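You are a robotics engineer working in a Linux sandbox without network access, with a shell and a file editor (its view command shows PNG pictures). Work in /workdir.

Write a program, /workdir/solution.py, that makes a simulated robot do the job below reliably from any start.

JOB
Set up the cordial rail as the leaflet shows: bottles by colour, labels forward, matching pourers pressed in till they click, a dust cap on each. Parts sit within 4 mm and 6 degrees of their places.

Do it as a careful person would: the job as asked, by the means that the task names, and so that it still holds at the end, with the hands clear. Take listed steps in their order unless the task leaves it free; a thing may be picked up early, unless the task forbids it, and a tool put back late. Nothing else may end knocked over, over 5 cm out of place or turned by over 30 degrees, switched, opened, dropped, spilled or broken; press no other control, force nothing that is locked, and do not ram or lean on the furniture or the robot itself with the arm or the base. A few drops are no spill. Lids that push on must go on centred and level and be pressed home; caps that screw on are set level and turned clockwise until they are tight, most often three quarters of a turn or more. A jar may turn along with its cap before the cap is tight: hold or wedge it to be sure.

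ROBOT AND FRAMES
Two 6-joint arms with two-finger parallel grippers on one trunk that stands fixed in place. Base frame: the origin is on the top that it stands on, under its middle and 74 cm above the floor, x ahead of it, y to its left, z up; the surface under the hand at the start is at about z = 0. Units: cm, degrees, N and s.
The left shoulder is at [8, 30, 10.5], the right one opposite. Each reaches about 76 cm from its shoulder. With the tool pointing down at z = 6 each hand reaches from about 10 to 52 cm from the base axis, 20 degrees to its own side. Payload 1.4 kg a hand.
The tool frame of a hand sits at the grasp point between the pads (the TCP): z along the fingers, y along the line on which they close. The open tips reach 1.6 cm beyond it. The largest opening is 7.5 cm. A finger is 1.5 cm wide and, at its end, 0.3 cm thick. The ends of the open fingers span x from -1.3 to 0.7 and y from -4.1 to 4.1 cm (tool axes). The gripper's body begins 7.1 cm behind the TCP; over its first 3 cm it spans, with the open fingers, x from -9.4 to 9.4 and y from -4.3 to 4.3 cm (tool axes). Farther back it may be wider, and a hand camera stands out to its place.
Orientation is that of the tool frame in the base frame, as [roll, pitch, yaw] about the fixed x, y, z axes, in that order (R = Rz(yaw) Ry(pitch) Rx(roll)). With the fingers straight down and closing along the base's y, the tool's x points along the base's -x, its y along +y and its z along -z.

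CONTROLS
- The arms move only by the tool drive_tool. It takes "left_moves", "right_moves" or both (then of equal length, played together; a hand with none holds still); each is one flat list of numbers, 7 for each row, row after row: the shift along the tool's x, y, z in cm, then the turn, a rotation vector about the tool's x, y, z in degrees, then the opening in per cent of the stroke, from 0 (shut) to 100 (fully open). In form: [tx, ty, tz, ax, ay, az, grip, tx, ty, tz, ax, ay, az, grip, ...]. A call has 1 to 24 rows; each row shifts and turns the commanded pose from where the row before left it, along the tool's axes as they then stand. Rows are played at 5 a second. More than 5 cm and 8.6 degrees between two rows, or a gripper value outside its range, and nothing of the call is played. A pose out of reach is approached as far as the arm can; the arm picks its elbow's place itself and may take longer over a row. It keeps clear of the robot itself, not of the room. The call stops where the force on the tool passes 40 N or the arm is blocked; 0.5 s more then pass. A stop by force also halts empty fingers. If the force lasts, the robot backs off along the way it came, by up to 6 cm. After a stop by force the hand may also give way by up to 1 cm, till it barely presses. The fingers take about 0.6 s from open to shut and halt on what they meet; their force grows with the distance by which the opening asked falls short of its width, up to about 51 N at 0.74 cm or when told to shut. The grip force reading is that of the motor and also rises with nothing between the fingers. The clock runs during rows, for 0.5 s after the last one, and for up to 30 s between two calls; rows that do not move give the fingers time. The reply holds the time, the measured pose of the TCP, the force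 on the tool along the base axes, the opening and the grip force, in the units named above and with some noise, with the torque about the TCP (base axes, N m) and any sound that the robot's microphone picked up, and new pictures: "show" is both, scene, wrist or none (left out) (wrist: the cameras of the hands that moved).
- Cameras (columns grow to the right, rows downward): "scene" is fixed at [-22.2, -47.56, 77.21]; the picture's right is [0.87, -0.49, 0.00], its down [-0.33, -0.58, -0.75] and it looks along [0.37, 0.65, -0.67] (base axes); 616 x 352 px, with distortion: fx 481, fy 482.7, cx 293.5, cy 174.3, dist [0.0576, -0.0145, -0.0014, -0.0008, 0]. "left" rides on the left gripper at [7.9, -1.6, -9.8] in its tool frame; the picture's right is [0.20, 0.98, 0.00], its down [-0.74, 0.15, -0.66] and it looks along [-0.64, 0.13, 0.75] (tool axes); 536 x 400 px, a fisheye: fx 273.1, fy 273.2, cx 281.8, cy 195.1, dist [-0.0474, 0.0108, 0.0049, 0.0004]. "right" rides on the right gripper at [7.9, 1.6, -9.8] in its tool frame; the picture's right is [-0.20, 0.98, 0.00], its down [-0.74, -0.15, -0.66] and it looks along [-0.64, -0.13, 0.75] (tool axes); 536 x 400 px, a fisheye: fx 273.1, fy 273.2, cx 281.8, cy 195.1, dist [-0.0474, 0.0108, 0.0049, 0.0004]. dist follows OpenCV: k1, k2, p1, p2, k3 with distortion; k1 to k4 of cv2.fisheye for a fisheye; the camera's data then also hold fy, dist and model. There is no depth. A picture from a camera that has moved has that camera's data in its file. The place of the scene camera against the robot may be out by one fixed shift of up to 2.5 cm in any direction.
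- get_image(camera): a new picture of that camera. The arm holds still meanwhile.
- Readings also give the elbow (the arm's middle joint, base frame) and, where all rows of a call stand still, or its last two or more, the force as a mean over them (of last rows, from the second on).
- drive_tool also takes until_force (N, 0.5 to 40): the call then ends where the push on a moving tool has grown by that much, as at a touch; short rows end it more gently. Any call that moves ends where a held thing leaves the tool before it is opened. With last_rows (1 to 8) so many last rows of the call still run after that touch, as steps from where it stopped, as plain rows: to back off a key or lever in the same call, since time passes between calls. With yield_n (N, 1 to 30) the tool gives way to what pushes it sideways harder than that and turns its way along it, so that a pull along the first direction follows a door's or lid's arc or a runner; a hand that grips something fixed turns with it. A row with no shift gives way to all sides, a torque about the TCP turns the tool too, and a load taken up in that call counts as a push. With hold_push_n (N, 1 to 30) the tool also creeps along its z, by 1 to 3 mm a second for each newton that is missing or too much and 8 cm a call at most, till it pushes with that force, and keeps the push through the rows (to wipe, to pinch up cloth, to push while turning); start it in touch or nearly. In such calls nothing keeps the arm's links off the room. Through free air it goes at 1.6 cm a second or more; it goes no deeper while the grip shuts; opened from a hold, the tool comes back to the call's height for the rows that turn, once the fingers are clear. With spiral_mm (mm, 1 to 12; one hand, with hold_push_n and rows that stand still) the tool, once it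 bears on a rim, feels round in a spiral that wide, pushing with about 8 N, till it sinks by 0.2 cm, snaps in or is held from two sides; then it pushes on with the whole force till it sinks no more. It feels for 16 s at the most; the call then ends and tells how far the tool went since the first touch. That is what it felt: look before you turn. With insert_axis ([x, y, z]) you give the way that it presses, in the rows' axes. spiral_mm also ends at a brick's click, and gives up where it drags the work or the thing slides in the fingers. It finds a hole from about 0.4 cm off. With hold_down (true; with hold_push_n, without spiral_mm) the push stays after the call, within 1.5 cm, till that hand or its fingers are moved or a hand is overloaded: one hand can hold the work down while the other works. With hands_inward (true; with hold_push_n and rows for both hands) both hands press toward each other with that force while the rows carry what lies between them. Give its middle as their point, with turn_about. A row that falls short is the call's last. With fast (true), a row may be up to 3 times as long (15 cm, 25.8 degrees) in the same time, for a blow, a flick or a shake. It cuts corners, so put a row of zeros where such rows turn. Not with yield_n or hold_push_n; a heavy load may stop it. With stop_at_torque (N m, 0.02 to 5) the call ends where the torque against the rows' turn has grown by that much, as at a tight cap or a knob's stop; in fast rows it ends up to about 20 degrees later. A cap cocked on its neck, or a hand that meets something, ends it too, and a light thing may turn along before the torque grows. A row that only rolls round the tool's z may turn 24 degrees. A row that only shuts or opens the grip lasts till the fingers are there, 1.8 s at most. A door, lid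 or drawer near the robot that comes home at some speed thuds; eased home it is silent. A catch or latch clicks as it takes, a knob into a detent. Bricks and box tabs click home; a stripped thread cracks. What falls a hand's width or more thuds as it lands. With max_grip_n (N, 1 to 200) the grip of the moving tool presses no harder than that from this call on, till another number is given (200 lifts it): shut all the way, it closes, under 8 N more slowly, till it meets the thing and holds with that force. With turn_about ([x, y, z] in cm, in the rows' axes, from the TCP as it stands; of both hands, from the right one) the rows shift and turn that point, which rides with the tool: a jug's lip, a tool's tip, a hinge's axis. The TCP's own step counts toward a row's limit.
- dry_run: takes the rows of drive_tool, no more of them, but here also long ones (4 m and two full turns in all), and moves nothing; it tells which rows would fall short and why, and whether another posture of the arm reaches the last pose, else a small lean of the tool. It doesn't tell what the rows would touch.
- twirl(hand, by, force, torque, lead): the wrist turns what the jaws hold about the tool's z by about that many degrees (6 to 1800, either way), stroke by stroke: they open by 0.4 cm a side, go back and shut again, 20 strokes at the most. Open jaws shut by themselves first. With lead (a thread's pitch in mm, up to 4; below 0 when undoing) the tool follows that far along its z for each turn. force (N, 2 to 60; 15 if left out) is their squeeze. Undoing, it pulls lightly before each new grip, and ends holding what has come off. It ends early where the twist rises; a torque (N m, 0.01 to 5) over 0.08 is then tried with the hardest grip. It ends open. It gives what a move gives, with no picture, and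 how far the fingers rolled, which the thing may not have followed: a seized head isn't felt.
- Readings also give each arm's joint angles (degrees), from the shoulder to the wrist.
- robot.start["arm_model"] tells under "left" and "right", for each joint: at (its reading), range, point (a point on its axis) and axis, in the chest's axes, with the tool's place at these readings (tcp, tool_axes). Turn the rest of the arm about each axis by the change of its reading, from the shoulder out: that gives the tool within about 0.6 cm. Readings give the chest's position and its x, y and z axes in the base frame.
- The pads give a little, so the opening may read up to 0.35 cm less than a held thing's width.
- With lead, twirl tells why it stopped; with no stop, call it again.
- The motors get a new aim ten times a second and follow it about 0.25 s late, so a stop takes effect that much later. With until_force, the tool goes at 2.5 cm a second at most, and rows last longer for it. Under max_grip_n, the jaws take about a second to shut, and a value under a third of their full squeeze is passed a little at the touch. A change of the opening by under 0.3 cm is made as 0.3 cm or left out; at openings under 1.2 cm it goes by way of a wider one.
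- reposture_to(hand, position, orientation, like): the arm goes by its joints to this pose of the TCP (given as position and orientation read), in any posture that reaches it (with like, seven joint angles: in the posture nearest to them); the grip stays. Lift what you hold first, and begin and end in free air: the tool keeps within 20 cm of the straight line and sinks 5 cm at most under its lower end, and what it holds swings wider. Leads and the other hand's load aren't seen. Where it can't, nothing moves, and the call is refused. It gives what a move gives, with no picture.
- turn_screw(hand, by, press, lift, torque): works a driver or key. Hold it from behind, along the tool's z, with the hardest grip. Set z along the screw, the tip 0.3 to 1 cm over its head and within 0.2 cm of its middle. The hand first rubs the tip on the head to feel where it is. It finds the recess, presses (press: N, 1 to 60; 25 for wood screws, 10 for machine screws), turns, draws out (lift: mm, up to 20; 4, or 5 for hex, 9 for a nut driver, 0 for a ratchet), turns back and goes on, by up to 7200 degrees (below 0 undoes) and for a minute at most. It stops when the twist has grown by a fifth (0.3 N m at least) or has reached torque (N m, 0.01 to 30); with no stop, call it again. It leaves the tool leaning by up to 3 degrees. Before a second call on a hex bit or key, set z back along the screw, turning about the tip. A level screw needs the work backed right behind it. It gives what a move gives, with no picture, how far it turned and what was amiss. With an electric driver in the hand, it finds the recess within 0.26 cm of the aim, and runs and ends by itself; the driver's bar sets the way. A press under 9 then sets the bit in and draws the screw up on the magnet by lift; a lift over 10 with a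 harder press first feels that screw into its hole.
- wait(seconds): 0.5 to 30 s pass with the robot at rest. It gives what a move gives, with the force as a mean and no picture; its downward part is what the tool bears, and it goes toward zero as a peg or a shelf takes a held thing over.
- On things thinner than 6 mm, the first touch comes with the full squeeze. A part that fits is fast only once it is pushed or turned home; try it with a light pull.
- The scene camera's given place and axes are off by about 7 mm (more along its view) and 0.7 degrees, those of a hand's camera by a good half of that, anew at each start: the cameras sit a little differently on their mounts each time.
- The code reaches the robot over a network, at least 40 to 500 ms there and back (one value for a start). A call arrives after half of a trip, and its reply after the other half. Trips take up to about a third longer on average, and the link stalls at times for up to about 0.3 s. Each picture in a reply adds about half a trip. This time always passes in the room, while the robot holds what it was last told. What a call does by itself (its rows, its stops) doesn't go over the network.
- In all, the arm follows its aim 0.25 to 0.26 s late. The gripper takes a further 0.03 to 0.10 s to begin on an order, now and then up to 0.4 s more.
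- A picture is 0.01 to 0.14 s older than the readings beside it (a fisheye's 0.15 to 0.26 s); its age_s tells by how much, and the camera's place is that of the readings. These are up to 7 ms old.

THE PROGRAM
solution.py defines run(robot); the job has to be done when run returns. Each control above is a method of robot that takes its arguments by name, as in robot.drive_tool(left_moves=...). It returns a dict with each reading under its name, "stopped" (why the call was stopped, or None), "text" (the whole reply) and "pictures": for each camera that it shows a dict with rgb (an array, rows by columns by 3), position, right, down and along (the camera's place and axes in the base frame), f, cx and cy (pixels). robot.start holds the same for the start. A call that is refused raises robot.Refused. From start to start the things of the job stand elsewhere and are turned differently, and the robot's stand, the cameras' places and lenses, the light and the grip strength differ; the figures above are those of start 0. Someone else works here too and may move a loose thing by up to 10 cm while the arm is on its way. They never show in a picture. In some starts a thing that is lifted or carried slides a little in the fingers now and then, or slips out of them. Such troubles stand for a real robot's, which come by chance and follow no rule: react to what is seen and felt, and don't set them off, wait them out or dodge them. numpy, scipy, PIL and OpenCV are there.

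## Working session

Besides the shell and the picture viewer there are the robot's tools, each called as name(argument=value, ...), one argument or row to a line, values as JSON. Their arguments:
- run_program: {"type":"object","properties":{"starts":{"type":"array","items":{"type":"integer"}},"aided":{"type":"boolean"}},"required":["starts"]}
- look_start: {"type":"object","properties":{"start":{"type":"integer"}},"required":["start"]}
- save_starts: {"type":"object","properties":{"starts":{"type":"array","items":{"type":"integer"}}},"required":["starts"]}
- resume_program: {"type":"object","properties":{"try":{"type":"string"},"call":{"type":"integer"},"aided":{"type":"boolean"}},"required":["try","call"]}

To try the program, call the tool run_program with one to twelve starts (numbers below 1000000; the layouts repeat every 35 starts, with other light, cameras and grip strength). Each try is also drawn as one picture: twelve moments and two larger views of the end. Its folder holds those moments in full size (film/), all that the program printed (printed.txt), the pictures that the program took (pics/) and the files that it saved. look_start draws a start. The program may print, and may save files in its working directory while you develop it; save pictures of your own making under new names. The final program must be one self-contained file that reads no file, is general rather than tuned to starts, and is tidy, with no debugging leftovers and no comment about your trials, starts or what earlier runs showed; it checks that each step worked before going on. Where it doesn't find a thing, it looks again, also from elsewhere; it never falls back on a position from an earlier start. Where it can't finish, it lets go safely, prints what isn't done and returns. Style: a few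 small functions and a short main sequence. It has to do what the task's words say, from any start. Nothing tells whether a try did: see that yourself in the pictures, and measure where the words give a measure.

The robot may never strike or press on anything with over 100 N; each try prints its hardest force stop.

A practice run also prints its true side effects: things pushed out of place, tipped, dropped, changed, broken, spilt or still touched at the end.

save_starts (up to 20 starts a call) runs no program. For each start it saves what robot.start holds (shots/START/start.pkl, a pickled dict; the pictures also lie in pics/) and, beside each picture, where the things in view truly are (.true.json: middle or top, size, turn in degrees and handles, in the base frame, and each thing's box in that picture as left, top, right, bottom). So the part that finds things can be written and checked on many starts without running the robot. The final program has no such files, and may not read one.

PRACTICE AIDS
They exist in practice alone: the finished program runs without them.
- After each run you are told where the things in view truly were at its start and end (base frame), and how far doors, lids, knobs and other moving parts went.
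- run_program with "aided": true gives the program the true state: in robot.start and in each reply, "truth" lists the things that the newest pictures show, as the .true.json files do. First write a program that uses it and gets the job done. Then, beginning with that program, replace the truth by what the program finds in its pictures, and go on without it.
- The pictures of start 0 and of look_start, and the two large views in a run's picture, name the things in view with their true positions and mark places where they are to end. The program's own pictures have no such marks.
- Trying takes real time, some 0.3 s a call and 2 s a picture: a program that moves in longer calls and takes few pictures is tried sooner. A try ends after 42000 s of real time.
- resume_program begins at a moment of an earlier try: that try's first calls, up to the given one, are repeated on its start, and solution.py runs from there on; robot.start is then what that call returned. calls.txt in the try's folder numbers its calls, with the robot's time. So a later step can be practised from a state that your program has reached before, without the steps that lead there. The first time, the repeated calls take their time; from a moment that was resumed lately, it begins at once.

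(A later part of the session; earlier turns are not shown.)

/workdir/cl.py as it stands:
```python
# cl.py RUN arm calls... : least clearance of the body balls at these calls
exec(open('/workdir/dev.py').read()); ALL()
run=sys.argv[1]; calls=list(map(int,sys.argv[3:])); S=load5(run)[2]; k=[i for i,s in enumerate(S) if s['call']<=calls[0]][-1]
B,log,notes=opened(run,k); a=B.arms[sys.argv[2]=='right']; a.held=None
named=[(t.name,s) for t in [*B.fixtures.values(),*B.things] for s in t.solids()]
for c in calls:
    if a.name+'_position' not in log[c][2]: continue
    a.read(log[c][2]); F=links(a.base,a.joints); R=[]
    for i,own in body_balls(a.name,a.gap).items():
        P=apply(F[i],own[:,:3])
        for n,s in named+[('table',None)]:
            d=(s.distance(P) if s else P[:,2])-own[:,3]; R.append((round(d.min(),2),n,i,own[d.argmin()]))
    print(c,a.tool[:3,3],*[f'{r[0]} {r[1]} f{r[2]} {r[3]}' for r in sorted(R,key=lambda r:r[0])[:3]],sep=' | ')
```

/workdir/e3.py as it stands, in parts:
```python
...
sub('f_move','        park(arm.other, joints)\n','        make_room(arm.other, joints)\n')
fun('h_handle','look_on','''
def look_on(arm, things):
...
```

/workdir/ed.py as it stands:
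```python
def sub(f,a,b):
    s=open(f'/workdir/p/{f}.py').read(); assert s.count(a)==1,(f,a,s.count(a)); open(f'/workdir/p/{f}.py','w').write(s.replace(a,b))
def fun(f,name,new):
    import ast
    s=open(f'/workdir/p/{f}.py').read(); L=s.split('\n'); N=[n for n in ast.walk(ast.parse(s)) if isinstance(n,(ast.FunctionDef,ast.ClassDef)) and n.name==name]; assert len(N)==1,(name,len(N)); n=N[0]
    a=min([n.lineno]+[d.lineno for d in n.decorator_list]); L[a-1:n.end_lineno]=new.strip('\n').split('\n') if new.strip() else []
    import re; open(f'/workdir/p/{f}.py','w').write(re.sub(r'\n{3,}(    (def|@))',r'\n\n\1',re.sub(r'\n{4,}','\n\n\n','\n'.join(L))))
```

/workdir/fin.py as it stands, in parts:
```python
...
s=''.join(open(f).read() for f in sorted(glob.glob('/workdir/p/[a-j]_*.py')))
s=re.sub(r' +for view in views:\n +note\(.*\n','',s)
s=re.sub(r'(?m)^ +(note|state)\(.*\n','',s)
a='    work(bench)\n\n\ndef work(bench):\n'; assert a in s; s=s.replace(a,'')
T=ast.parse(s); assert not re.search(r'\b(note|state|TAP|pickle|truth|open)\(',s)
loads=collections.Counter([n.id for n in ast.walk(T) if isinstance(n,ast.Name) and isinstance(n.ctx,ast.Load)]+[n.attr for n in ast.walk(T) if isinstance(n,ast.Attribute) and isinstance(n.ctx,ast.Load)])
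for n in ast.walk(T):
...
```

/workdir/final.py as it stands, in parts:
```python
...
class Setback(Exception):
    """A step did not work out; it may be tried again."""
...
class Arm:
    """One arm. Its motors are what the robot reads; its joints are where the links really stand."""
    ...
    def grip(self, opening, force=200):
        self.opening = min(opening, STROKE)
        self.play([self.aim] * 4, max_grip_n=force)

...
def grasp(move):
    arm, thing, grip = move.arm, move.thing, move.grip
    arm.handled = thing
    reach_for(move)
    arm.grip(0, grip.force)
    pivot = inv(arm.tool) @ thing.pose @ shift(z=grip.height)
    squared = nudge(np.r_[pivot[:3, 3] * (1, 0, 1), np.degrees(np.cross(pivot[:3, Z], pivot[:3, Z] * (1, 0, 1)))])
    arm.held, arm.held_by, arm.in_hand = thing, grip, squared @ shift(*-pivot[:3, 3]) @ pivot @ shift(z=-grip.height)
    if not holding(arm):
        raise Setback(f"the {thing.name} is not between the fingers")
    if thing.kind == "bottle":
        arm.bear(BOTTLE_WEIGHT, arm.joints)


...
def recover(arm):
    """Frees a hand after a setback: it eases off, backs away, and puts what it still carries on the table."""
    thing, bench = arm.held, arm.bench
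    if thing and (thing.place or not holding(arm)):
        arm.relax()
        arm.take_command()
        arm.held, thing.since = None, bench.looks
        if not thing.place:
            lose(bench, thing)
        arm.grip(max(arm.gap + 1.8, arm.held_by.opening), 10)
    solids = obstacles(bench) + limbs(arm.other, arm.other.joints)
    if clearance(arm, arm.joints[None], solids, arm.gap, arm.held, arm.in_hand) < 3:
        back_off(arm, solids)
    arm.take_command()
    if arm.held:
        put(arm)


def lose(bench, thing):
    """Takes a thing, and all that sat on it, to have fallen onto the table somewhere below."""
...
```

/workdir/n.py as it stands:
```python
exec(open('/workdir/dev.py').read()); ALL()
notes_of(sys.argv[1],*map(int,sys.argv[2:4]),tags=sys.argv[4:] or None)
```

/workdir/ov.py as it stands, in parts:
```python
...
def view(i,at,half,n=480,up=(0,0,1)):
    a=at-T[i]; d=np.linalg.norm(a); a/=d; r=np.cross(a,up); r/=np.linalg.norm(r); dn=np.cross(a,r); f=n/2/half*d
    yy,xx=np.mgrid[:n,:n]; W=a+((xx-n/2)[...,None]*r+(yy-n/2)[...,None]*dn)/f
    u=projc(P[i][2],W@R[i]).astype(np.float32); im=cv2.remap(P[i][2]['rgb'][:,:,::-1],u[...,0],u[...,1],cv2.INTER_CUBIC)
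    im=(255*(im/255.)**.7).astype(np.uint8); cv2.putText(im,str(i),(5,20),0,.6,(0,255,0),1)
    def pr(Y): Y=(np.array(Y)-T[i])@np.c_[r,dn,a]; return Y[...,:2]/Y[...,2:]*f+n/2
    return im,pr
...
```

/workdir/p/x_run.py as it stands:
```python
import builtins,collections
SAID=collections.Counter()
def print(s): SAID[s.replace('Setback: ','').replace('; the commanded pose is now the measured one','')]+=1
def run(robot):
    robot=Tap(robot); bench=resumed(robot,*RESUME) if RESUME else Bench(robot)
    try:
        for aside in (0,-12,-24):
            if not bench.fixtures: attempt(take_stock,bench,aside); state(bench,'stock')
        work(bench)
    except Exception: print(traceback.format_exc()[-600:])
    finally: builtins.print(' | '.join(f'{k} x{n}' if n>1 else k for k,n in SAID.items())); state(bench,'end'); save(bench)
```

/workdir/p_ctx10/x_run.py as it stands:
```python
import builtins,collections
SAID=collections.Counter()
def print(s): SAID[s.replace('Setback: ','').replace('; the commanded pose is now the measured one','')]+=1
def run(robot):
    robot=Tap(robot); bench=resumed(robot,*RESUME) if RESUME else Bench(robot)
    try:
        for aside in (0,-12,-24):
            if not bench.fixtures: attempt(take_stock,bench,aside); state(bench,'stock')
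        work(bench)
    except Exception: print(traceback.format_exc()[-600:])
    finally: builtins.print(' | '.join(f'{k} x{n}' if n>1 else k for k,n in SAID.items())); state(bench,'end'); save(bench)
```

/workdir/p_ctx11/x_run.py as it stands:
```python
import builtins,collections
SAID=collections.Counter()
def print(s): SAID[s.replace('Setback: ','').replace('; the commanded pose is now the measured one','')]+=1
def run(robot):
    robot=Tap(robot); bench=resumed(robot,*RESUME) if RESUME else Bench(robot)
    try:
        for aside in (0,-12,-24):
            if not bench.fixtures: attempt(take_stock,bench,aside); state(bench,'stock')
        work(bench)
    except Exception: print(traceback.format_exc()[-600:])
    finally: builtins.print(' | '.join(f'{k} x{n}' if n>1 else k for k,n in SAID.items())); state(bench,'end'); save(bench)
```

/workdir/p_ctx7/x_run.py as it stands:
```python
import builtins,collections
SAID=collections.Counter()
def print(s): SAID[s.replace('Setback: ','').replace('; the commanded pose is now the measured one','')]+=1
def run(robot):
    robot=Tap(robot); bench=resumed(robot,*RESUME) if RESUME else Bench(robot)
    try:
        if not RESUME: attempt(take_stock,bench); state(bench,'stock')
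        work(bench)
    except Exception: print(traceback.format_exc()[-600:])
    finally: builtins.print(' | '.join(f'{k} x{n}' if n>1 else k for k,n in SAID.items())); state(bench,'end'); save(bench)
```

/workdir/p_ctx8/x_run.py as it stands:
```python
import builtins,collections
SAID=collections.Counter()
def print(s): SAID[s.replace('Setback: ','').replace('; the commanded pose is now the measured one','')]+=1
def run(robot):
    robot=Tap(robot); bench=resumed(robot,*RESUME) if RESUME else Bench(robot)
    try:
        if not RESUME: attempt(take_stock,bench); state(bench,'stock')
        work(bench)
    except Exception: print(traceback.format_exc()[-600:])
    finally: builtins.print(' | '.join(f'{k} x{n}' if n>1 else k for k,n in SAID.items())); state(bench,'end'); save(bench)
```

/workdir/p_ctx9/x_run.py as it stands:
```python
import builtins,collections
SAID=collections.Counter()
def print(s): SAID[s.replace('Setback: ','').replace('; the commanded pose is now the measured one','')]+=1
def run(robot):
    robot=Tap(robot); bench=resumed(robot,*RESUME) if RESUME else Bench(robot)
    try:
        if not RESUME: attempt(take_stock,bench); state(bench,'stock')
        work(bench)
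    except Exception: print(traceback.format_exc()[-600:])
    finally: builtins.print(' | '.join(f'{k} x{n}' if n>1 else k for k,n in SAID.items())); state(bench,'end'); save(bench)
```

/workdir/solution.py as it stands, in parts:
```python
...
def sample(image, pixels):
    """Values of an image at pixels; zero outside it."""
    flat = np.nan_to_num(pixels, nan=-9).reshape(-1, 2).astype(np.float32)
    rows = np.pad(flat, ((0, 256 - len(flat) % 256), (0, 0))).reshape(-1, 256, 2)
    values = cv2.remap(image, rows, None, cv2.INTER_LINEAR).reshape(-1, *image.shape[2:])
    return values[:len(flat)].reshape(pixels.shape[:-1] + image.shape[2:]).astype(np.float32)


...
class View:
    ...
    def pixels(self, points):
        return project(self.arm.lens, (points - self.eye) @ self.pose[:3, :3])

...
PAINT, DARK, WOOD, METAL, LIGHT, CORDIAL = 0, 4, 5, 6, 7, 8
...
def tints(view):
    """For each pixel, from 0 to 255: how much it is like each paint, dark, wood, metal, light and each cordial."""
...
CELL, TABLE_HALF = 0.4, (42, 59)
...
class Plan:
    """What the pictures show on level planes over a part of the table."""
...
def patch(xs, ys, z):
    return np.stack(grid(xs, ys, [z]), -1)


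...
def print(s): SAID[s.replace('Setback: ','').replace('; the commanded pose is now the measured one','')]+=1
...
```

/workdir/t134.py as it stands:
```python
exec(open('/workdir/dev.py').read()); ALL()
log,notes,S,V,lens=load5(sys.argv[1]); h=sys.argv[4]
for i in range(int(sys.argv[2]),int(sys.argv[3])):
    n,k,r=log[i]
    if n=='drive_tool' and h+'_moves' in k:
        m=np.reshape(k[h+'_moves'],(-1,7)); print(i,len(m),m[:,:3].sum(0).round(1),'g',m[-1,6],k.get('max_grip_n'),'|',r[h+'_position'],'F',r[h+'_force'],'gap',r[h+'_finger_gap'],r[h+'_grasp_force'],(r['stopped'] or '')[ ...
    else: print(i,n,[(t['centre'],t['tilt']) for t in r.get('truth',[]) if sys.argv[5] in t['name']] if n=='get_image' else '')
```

```bash
cd /workdir && export OMP_NUM_THREADS=1; cat > e5.py <<'E'
from ed import *
sub('h_handle','    arm.handled = thing\n','    arm.handled, arm.held_by = thing, grip\n')
sub('h_handle','arm.held, arm.held_by, arm.in_hand = thing, grip, squared','arm.held, arm.in_hand = thing, squared')
sub('h_handle','''            lose(bench, thing)
        arm.grip(max(''','''            lose(bench, thing)
    if arm.opening == 0 and not arm.held:
        arm.grip(max(''')
E
python3 e5.py; (cat p/x_run.py; cat <<'E'
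MOST_STEPS=2
_g=Arm.grip; DONE=[]
def _grip(s,opening,force=200):
    _g(s,opening,force)
    if opening==0 and not DONE: DONE.append(1); raise Setback('injected stop')
Arm.grip=_grip
E
) > p/x_inj.py; X=x_inj ./mk.sh
python3 n.py 050_start558 0 9999 move setback | cut -c1-100;  python3 short.py 050_start521 | cut -c1-300; python3 n.py 050_start490 0 9999 move setback | cut -c1-100
```

```text
80 move purple bottle 12.47 left h15.3/s0/a0.0/b0 70 True
175 move purple bottle 17.34 left h15.3/s0/a0.0/b0 80 True
293 move purple bottle 21.04 left h15.3/s0/a0.0/b0 80 True
377 move purple bottle 16.39 left h15.3/s0/a0.0/b0 80 True
441 move purple pourer 14.89 right h4.3/s0/a0.0/b0 90 False
490 move purple pourer 6.50 left h4.3/s0/a0.0/b0 80 True
521 setback  a pose is out of reach
550 move purple pourer 6.70 left h4.3/s0/a0.0/b0 90 True
653 move cap 17.74 right h3.7/s0/a0.0/b0 -50 False
681 setback  stopped in row 23 (right hand): the held thing left the tool; the commanded pose is now
711 move cap 7.80 left h3.7/s0/a0.0/b0 90 True
838 move red bottle 2.87 right h9.1/s0/a0.0/b0 30 True
918 move green bottle 11.30 left h9.1/s0/a0.0/b0 30 False
977 move green bottle 7.03 left h15.3/s0/a0.0/b0 60 True
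1046 move yellow bottle 13.08 right h9.1/s0/a0.0/b0 30 False
1104 move yellow bottle 7.83 left h15.3/s0/a0.0/b0 50 True
1179 move red pourer 5.80 right h4.3/s0/a0.0/b0 30 True
1258 move green pourer 16.07 right h4.3/s0/a0.0/b0 -40 False
1304 move green pourer 5.34 left h4.3/s0/a0.0/b0 80 True
1415 move yellow pourer 14.47 right h2.5/s0/a0.0/b0 -70 False
1457 move yellow pourer 6.20 left h4.3/s0/a0.0/b0 70 True
1482 setback  stopped in row 10 (left hand): the held thing left the tool; the commanded pose is now
1503 move yellow pourer 19.78 right h2.5/s0/a0.0/b0 70 False
1551 move yellow pourer 5.69 left h4.3/s0/a0.0/b0 70 True
1680 move cap 5.35 right h3.7/s0/a0.0/b0 40 True
1801 move cap 1.13 right h3.7/s0/a0.0/b0 20 False
1855 move cap 32.17 right h4.2/s0/a0.0/b0 -40 False
1909 move cap 8.13 left h3.7/s0/a0.0/b0 70 True
1922 setback  stopped in row 6 (left hand): the held thing left the tool; the commanded pose is now 
1946 move cap 7.42 left h3.7/s0/a0.0/b0 50 True
2091 move cap 15.69 left h4.2/s0/a0.0/b0 90 True
2199 setback  the left hand is held up
050_start521 1318 left [85.2, 19.5, 0.0, 104.0, 17.2, 84.8, -3.7] [8.66, -16.29, 5.58] ["left hand out of reach, approached as far as the arm can: row 1 (row 1: the arm would meet the robot's body; short by 0.5 cm and 0.0 degrees)"]
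050_start521 1319 left [85.2, 19.5, 0.0, 103.9, 17.2, 84.8, -3.7] [8.66, -16.29, 5.58] ["left hand out of reach, approached as far as the arm can: row 1 (row 1: the arm would meet the robot's body; short by 2.1 cm and 3.0 degrees)"]
80 move purple bottle 1.68 left h9.1/s0/a0.0/b0 30 True
151 move red bottle 7.75 left h9.1/s0/a0.0/b0 30 True
226 move red bottle 8.36 right h15.3/s0/a0.0/b0 80 True
243 setback  a pose is out of reach
273 move yellow bottle 9.57 left h9.1/s0/a0.0/b0 30 False
326 move yellow bottle 9.07 left h9.1/s0/a0.0/b0 30 True
404 move green bottle 9.88 left h9.1/s0/a0.0/b0 30 False
461 move green bottle 3.92 right h15.3/s0/a0.0/b0 50 True
538 move red bottle 18.00 left h8.4/s0/a0.0/b0 50 False
585 move red bottle 4.70 left h15.3/s0/a0.0/b0 30 True
662 move red pourer 5.86 left h4.3/s0/a0.0/b0 40 True
784 move yellow pourer 12.56 right h6/s0/a0.0/b0 100 True
906 move green pourer 5.18 right h4.3/s0/a0.0/b0 50 True
1027 move purple pourer 3.19 right h4.3/s0/a0.0/b0 40 True
1038 setback  the purple pourer is not where it was
1053 move purple pourer 6.44 right h4.3/s0/a0.0/b0 90 True
1167 move cap 14.25 left h3.7/s0/a0.0/b0 40 True
1227 setback  a pose is out of reach
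1287 move cap 4.30 right h3.7/s0/a0.0/b0 50 True
1416 move cap 4.74 right h3.7/s0/a0.0/b0 40 True
1505 move cap 21.69 right h3.7/s0/a0.0/b0 50 False
1562 move cap 9.74 right h4.2/s0/a0.0/b0 80 True
```

run_program(
  starts=[457],
  aided=true,
)

```text
start 457: the program ran to its end; ended at 416 s after 190 calls; force stops 0; side effects: none; picture: runs/051_start457/film.png
truly, at the start (base frame, cm): cherry cordial bottle middle [47.6, 41.9, 8.3], turned 17.0 degrees; black dust cap middle [23.9, -22.4, 3.4], turned -92.0 degrees; lemon cordial bottle middle [22.6, 11.3, 8.3], turned -112.0 degrees; black dust cap middle [43.7, -36.0, 2.6], turned 9.0 degrees; mint cordial bottle middle [19.7, 35.7, 8.3], turned -81.0 degrees; black dust cap middle [20.3, -21.8, 3.4], turned -80.0 degrees; violet cordial bottle middle [34.2, 34.7, 8.3], turned 32.0 degrees; black dust cap middle [20.3, -35.1, 2.6], turned 85.0 degrees; red pourer middle [29.9, -22.6, 4.8], turned -92.0 degrees; yellow pourer middle [36.1, -16.6, 1.5], turned -135.0 degrees; green pourer middle [32.7, -33.6, 1.5], turned -12.0 degrees; purple pourer middle [42.1, -26.8, 1.5], turned -18.0 degrees; pourer holder middle [27.3, -25.5, 1.5], turned -92.0 degrees; leaflet middle [60.1, -1.5, 13.3], turned -84.0 degrees
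truly, at the end (base frame, cm): cherry cordial bottle middle [47.6, 41.9, 8.3], turned 17.0 degrees; black dust cap middle [23.9, -22.4, 3.4], turned -92.0 degrees; lemon cordial bottle middle [22.6, 11.3, 8.3], turned -112.0 degrees; black dust cap middle [43.7, -36.0, 2.6], turned 9.0 degrees; mint cordial bottle middle [19.7, 35.7, 8.3], turned -81.0 degrees; black dust cap middle [20.3, -21.8, 3.4], turned -80.0 degrees; violet cordial bottle middle [36.2, -7.5, 8.8], turned -90.0 degrees; black dust cap middle [20.3, -35.1, 2.6], turned 85.0 degrees; red pourer middle [29.9, -22.6, 4.8], turned -92.0 degrees; yellow pourer middle [36.1, -16.6, 1.5], turned -135.0 degrees; green pourer middle [32.7, -33.6, 1.5], turned -12.0 degrees; purple pourer middle [42.1, -26.8, 1.5], turned -18.0 degrees
injected stop | Not done: the bottle of the red cordial, the pourer of the red cordial, the cap of the red cordial, the bottle of the yellow cordial, the pourer of the yellow cordial, the cap of the yellow cordial, the bottle of the green cordial, the pourer of the green cordial, the cap of the green cordial, the pourer of the purple cordial, the cap of the purple cordial
```

```bash
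cd /workdir && export OMP_NUM_THREADS=1; python3 t134.py 050_start558 2186 2202 left lemon | cut -c1-170; python3 cl.py 050_start558 left 2197 2199 | cut -c1-260; python3 n.py 050_start558 2180 2250 lag press inspect| cut -c1-170 | head -8; python3 t134.py 048_start453 205 214 left violet | cut -c1-170;  python3 n.py 048_start453 205 213 lag
```

```text
2186 4 [ 2.4 -0.   0.1] g 0.0 None | [16.04, -29.35, 23.03] F [2.3, -2.4, 7.0] gap 1.66 19.2  
2187 4 [ 2.6 -0.1  0.6] g 0.0 None | [16.13, -29.29, 22.67] F [-1.4, 1.2, 2.2] gap 1.66 20.4  
2188 4 [ 2.6 -0.2  0.6] g 0.0 None | [16.08, -29.29, 22.58] F [1.2, -1.3, 11.2] gap 1.66 19.7  
2189 4 [ 2.5 -0.1  0.7] g 0.0 None | [16.07, -29.2, 22.28] F [0.7, -0.5, 11.8] gap 1.66 19.9  
2190 4 [ 2.5 -0.   0.8] g 0.0 None | [16.07, -29.13, 21.75] F [-0.1, 0.1, 13.8] gap 1.66 19.6  
2191 4 [2.4 0.1 0.8] g 0.0 None | [16.0, -29.06, 21.34] F [0.5, -0.4, 17.7] gap 1.66 19.4  
2192 4 [2.6 0.2 1. ] g 0.0 None | [16.03, -29.05, 21.21] F [0.1, -0.2, 22.0] gap 1.66 19.3  
2193 4 [2.2 0.  0.8] g 0.0 None | [16.04, -29.12, 20.65] F [-0.4, 1.3, 22.2] gap 1.66 19.7  
2194 4 [2.1 0.1 0.8] g 0.0 None | [15.96, -29.1, 20.47] F [-1.0, 2.4, 24.3] gap 1.66 19.7  
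2195 12 [-21.   -0.7  -6.6] g 0.0 None | [16.02, -29.23, 22.26] F [-1.0, 1.8, 1.2] gap 1.66 19.3  
2196 2 [ 0.1  0.2 -0. ] g 0.0 None | [16.05, -29.23, 22.28] F [1.6, -2.5, 1.5] gap 1.66 19.2  
2197 4 [0. 0. 0.] g 48.0 10 | [16.05, -29.21, 21.94] F [0.7, -0.5, 0.7] gap 3.56 0.0  
2198 get_image [([15.8, -20.7, 8.8], 0)]
2199 11 [ 0.3 -0.4 -5.3] g 48.0 None | [19.15, -25.78, 22.1] F [2.0, -3.6, -0.4] gap 3.56 0.1  
2200 11 [ 2.1  1.1 -3.9] g 48.0 None | [22.56, -22.58, 23.66] F [-2.6, 2.2, -1.6] gap 3.56 0.0  
2201 reposture_to 
2197 | [ 16.64 -28.66  21.04] | 0.34 cap f6 [-0.4  -3.28 -6.3   1.5 ] | 0.67 yellow pourer f6 [-0.4  -3.28 -6.3   1.5 ] | 0.84 cap f6 [-1.05 -1.98  0.7   0.2 ]
2199 | [ 19.68 -25.21  21.31] | 2.09 cap f6 [-1.67 -2.58 -2.8   0.8 ] | 2.36 yellow pourer f6 [-0.05 -2.58 -2.8   0.8 ] | 3.37 cap f6 [-0.55 -1.93  1.45  0.15]
2194 press cap -27 False [-0.16  0.19  0.16] [  0.06  10.82   6.74  19.24 -12.33  -0.15] 1.66
2199 lag  1.47
2210 inspect green bottle v460 0.79 [ 0.19 -0.04  0.39] -89.49 | true [15.9, -29.1, 8.8] t0 y-88 err [ 0.01 -0.11  0.25] tilt 1.2
2210 inspect green pourer v460 0.87 [ 0.02 -0.02  0.  ] -88.38 | true [15.9, -29.1, 18.8] t0 y-18 err [ 0.15 -0.05  0.28] tilt 0.2
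2210 inspect cap v460 0.59 [0.11 0.08 0.  ] -101.91 | true [15.8, -29.1, 20.9] t4 y23 err [ 0.15 -0.09  0.26] tilt 2.5
2220 inspect red bottle v462 0.79 [ 0.16 -0.19  0.18] -89.61 | true [16.1, -12.4, 8.8] t0 y-89 err [0.07 0.06 0.12] tilt 1.1
2220 inspect red pourer v462 0.88 [ 0.06 -0.01  0.  ] -78.79 | true [16.1, -12.4, 18.8] t0 y8 err [0.25 0.06 0.16] tilt 0.7
2220 inspect cap v462 0.81 [0.05 0.05 0.  ] -77.40 | true [16.0, -12.3, 20.8] t1 y-172 err [ 0.31 -0.02  0.21] tilt 0.4
205 get_image [([15.9, -37.8, 8.8], 1)]
206 get_image [([15.9, -37.8, 8.8], 1)]
207 drive_tool 
208 drive_tool 
209 3 [ 5.9 -0.2  0.8] g 0.0 None | [15.63, -37.77, 17.45] F [0.5, 0.4, 0.3] gap 2.56 41.1  
210 4 [0. 0. 0.] g 61.3 10 | [15.62, -37.77, 17.44] F [0.1, 0.3, -0.8] gap 4.56 0.0  
211 get_image [([16.0, -37.8, 8.8], 0)]
212 11 [-0.3  0.6 -5.3] g 61.3 None | [15.93, -33.15, 17.57] F [-0.2, -4.6, 0.2] gap 4.56 0.2  
213 11 [ 0.9  1.8 -4.2] g 61.3 None | [17.82, -29.4, 19.09] F [0.5, -3.3, -0.3] gap 4.56 0.0  
212 lag  1.40
```

```bash
cd /workdir && export OMP_NUM_THREADS=1; python3 fin.py; awk 'length>140 {print FILENAME": "FNR": "length}' solution.py; grep -n -i -E "start ?[0-9]|trial|debug|layout|practice|run [0-9]" solution.py; cat p/e_find.py; md5sum solution.py
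```

```text
1923 lines; longest 154
solution.py: 811: 142
solution.py: 912: 154


# ---------------------------------------------------------------- finding things

CELL, TABLE_HALF = 0.4, (42, 59)
FLAT, LYING = np.array([1.5, 1.5, 0.15, 0.01, 0.01, 5]), np.array([1.5, 1.5, 0.2, 4, 4, 15])


class Plan:
    """What the pictures show on level planes over a part of the table."""

    def __init__(self, views, middle=(32.0, 0.0), reach=(60, 88)):
        self.views, self.layers = views, {}
        self.cells = np.stack(np.meshgrid(*(np.arange(m - r, m + r, CELL) for m, r in zip(middle, reach)), [0.0], indexing="ij"), -1)[:, :, 0]

    def layer(self, z):
        if z not in self.layers:
            self.layers[z] = evidence(self.views, self.cells + z * UP).astype(np.float32)
        return self.layers[z]

    def match(self, pattern, yaw):
        """How well a pattern suits each cell; it lists weights, tints and sets of points at one height."""
        score = 0
        for weight, tint, points in pattern:
            cells = np.round(apply(turn(Z, yaw), points)[:, :2] / CELL).astype(int)
            size = np.abs(cells).max()
            kernel = np.zeros((2 * size + 1,) * 2, np.float32)
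            np.add.at(kernel, tuple(cells.T + size), weight / len(cells))
            score = score + cv2.filter2D(self.layer(points[0][Z])[..., tint], -1, kernel)
        return score

    def places(self, pattern, count, yaws=(0,)):
        """The poses on the table that suit a pattern best."""
        scores = np.array([self.match(pattern, yaw) for yaw in yaws])
        best = scores.max(0)
        peaks = np.argwhere((best == cv2.dilate(best, np.ones((7, 7)))) & (best > 0.08))
        peaks = sorted(map(tuple, peaks), key=lambda cell: -best[cell])[:count]
        return [shift(*self.cells[cell]) @ turn(Z, yaws[scores[(slice(None), *cell)].argmax()]) for cell in peaks]


def patch(xs, ys, z):
    return np.stack(grid(xs, ys, [z]), -1)


def nearest_views(views, point, solids=(), count=5):
    """The pictures that show a point from nearest, the nearest last."""
    showing = [view for view in views if view.sees(point, solids)]
    return sorted(showing, key=lambda view: -norm(view.eye - point))[-count:]


def find_fixture(plan, kind, pattern, yaws, slides=(0,)):
    """The thing at the likeliest place for its pattern where its edges show too, slid along its y to suit them best."""
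    for pose in plan.places(pattern, 3, yaws):
        views, things = nearest_views(plan.views, pose[:3, 3], count=7), [Thing(kind, pose @ shift(y=y)) for y in slides]
        if views and max(shares := [fit(thing, views, FLAT, frame=thing.pose).mean() for thing in things]) > 0.3:
            return things[np.argmax(shares)]
    raise Setback(f"the {kind} was not found")


def find_rail(plan):
    """The rail, with its x pointing away from the robot."""
    along = np.arange(-15.5, 16, 0.5)
    pattern = [(1, METAL, patch(np.arange(-2.5, 3, 0.5), along, 3.5)), (-0.7, METAL, patch((-5, -4.2, 4.2, 5), along, 3.5)),
               (-0.3, METAL, patch(np.arange(-3, 3.1, 0.5), (-20, -19, 19, 20), 3.5))]
    rail = find_fixture(plan, "rail", pattern, np.arange(-90, 90, 2), range(-3, 4))
    shown = evidence(plan.views, apply(rail.pose @ TAGS, patch((-0.5, 0, 0.5), (-1, 0, 1), 0))).mean(1)
    rail.tags = max(permutations(range(len(COLOURS))), key=lambda order: shown[range(len(TAGS)), order].sum())
    return rail


def find_holder(plan):
    """The holder, with its x pointing from the plate to the block."""
    holes, around = (np.vstack([ring(radius, 3.0) + (x, y, 0) for x, y in HOLES]) for radius in (0.5, 2.2))
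    pattern = [(-1.5, LIGHT, holes), (1.5, LIGHT, around), (0.3, WOOD, around),
               (0.3, WOOD, patch(np.arange(-10.0, -2), np.arange(-5.0, 6), 0.9)), (-0.6, WOOD, patch(np.arange(-11.0, 12), (-8, 8), 0.9))]
    return find_fixture(plan, "holder", pattern, np.arange(0, 360, 4))


def spots(views, pairs):
    """The points in space where matching sight lines meet."""
    first, second = (np.array([view.pose for view in views])[pairs[:, k].astype(int)] for k in (0, 1))
    a, b = np.einsum("nij,nj->ni", first[:, :3, :3], pairs[:, 2:5]), np.einsum("nij,nj->ni", second[:, :3, :3], pairs[:, 5:])
    apart, normal = second[:, :3, 3] - first[:, :3, 3], np.cross(a, b)
    depth = (np.cross(apart, b) * normal).sum(1) / ((normal ** 2).sum(1) + 1e-9)
    sure = (depth > 5) & (norm(normal, axis=1) > 0.15) & (np.abs((apart * unit(normal)).sum(1)) < 0.2)
    return (first[:, :3, 3] + depth[:, None] * a)[sure]


def find_leaflet(rail, points):
    """The middle of the leaflet's front edge: its print lies on a plane that leans back, somewhere behind the rail."""
    points = points[(points[:, Z] > 1) & (points[:, Z] < 27) & (norm(apply(inv(rail.pose), points)[:, :2] - (22, 0), axis=1) < 40)]
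    back, yaw = grid(np.arange(6, 30, 0.4), np.arange(-24, 25))
    poses = rail.pose @ shift(back) @ turn(Z, yaw)
    local = apply(inv(poses), points[::len(points) // 600 + 1])
    on_face = np.abs(local[..., X] - 0.6 * local[..., Z]) < 0.7
    best = on_face.sum(1).argmax()
    note("leaflet", None, None, on_face[best].sum())
    if on_face[best].sum() < 15:
        raise Setback("the leaflet was not found")
    return Thing("leaflet", poses[best] @ shift(y=np.percentile(local[best, on_face[best], Y], (1, 99)).mean()))


def robot_solids():
    mast = [rod((0, 0, 0), (0, 0, 5), 4.8), rod((0, 0, 0), (0, 0, 13), 3.8), rod((0.5, 0, 11), (-15.8, 0, 56), 3)]
    return mast + [solid for x, y, _ in BASES.values()
                   for solid in (Solid(shift(x, y, 0.3), (3.8, 10.2, 0.6)), rod((x, y, 0), (x, y, 14), 4.5))]


def likeness(thing, views, solids):
    """How well the pictures show a thing's tints, its own colour above all, just inside its outline and not outside."""
    scores = []
    for view in views:
        points, ways, tint = outline(thing, view.eye)
        places = apply(thing.pose, points)
        outward = unit(np.cross(ways @ thing.pose[:3, :3].T, view.eye - places))
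        inside, outside = (sample(tints(view), view.pixels(places + step * outward))[np.arange(len(tint)), tint % CORDIAL] / 255 for step in (-0.35, 0.4))
        scores.append(np.c_[inside * (1 - outside), tint % CORDIAL == thing.colour][view.sees(places, solids) & (tint != LIGHT)])
    scores, own = np.vstack(scores).T
    return min(scores.sum() / (len(scores) + 15), 2 * scores @ own / (own.sum() + 15))


def guesses(plan, kind, colour):
    """Poses in which a thing of this kind may be resting."""
    def blob(z, inner, outer, weight=1.0):
        return [(weight, colour, ring(inner, z)), (-weight, colour, ring(outer, z))]

    def rod_at(z, xs, half, tint):
        return [(1, tint, patch(xs, (-half / 2, 0, half / 2), z)), (-1, tint, patch(xs, (-half - 0.8, half + 0.8), z))]

    if kind == "bottle":
        lying = blob(2.6, 0.5, 2.8) + rod_at(2.6, (-13.5, -13, -12.5, -5.2, -4.7, -4.2), 2.6, colour)
        return (plan.places(blob(3.5, 1, 4) + blob(9.5, 1, 4) + blob(14.4, 0.6, 3), 4)
                + [pose @ shift(-14.6, 0, 2.6) @ turn(Y, 90) for pose in plan.places(lying, 4, np.arange(0, 360, 5))])
    if kind == "pourer":
        lying = blob(1.5, 0.4, 2.4, 2) + rod_at(1.5, (-2, -1.6, -1.2), 0.8, DARK)
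        return ([pose @ shift(z=1.0) for pose in plan.places(blob(3.5, 0.9, 2.4), 2)]
                + [pose @ turn(Z, yaw) @ shift(-2.5, 0, 1.45) @ turn(Y, 90)
                   for pose in plan.places(lying, 3, np.arange(0, 360, 10)) for yaw in (-25, 0, 25, 90, 155, 180, 205, 270)])
    lying = rod_at(0.9, np.arange(-2.0, 2.1, 0.4), 0.9, DARK) + [(-0.4, DARK, patch((-3.6, 3.6), (0,), 0.9))]
    return (plan.places(blob(1.5, 0.3, 1.8) + blob(3.0, 0.3, 1.8) + blob(4.7, 0.3, 1.8), 12)
            + [pose @ shift(-2.6, 0, 0.9) @ turn(Y, 90) for pose in plan.places(lying, 8, np.arange(0, 180, 10))])


def rested(thing, fixtures):
    """The thing, raised onto the holder if it is over it."""
    x, y, _ = apply(inv(fixtures["holder"].pose), thing.middle)[0]
    if abs(x) < 11 and abs(y) < 6 and not (thing.kind == "pourer" and thing.upright):
        thing.pose = shift(z=BLOCK_HEIGHT if x > -0.5 else PLATE_HEIGHT) @ thing.pose
    return thing


def from_edge(rail, points):
    """How far from the table's edge the innermost of some points is; the rail marks the table's middle."""
    return (TABLE_HALF - np.abs(apply(inv(rail.pose), points)[:, :2])).min(1).max()


def overlaps(thing, solids):
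    axis = thing.axis(np.linspace(0.3, 0.8, 4))
    return any(np.sort(solid.distance(axis))[1] < (0.4 if thing.kind == "cap" else 0) for solid in solids)


def find_things(plan, kind, colour, count, fixtures, solids, hints=()):
    """Up to so many things of a kind and colour that stand clear of the known solids, the surest first."""
    rated = []
    for thing in [rested(Thing(kind, pose, colour), fixtures) for pose in guesses(plan, kind, colour)] + list(hints):
        views = nearest_views(plan.views, thing.middle, solids, 6)
        if views and from_edge(fixtures["rail"], thing.axis((0.1, 0.9))) > (0 if kind == "cap" else -7):
            shares = locate(thing, views, FLAT if thing.upright else LYING, solids, trust=0.005)
            rated.append((likeness(thing, views, solids) * (0.5 + shares.mean()), thing))
    found = []
    for score, thing in sorted(rated, key=lambda pair: -pair[0]):
        if score > 0.2 and not overlaps(thing, solids + [solid for other in found for solid in other.solids()]):
            found.append(thing)
    return found[:count]


def find_open_end(cap, views, solids):
    """Turns a lying cap end for end if its chamfered top suits the pictures from square across it better that way."""
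    both = cap.pose, cap.pose @ shift(z=cap.length) @ turn(X, 180)
    weights = [ramp(abs(unit(view.eye - cap.middle) @ cap.pose[:3, Z]), 0.45, 0.25) + 0.01 for view in views]
    shares = [[fit(replace(cap, pose=pose), [view], LYING, solids)[0] for view in views] for pose in both]
    note("ends", cap, views[-1], np.subtract(*shares), np.array(weights))
    cap.pose = both[np.argmax(np.dot(shares, weights))]


def gone(thing, view, solids):
    """Whether a picture has a clear sight of where a thing's colour should be, and does not show it there."""
    heights = [z for z, _ in LOOKS[thing.kind][0][1]]
    points = apply(thing.pose, np.mean(heights) * UP) + np.array(list(product((-0.9, 0, 0.9), repeat=3)))
    return (norm(thing.middle - view.eye) < 40 and view.sees(points + 0.1 * UP, solids).all()
            and sample(tints(view), view.pixels(points))[:, thing.colour].max() < 50)
d64f348c9079ef9e5d6f9b3c3f284155  solution.py
```

```bash
cd /workdir && export OMP_NUM_THREADS=1; cat > e6.py <<'E'
from ed import *
sub('e_find','''        self.views, self.layers = views, {}
        self.cells = np.stack(np.meshgrid(*(np.arange(m - r, m + r, CELL) for m, r in zip(middle, reach)), [0.0], indexing="ij"), -1)[:, :, 0]
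''','''        xs, ys = (np.arange(centre - half, centre + half, CELL) for centre, half in zip(middle, reach))
        self.views, self.layers, self.cells = views, {}, patch(xs, ys, 0.0).reshape(len(xs), len(ys), 3)
''')
sub('e_find','''        inside, outside = (sample(tints(view), view.pixels(places + step * outward))[np.arange(len(tint)), tint % CORDIAL] / 255 for step in (-0.35, 0.4))
''','''        inside, outside = (sample(tints(view), view.pixels(places + step * outward))[np.arange(len(tint)), tint % CORDIAL] / 255
                           for step in (-0.35, 0.4))
''')
E
python3 e6.py; python3 fin.py; python3 - <<'E'
import sys; sys.path.insert(0,'/workdir'); sys.dont_write_bytecode=True
import solution as s, numpy as np
for a in (((32.,0.),(60,88)),((10.3,-4.),(16,16))):
    old=np.stack(np.meshgrid(*(np.arange(m-r,m+r,s.CELL) for m,r in zip(*a)),[0.0],indexing="ij"),-1)[:,:,0]
    print(np.array_equal(old,s.Plan([],*a).cells))
E
md5sum solution.py
```

```text
1924 lines; longest 140
True
True
6a600eaa6f2abf83f647e7bbcb58ad2f  solution.py
```

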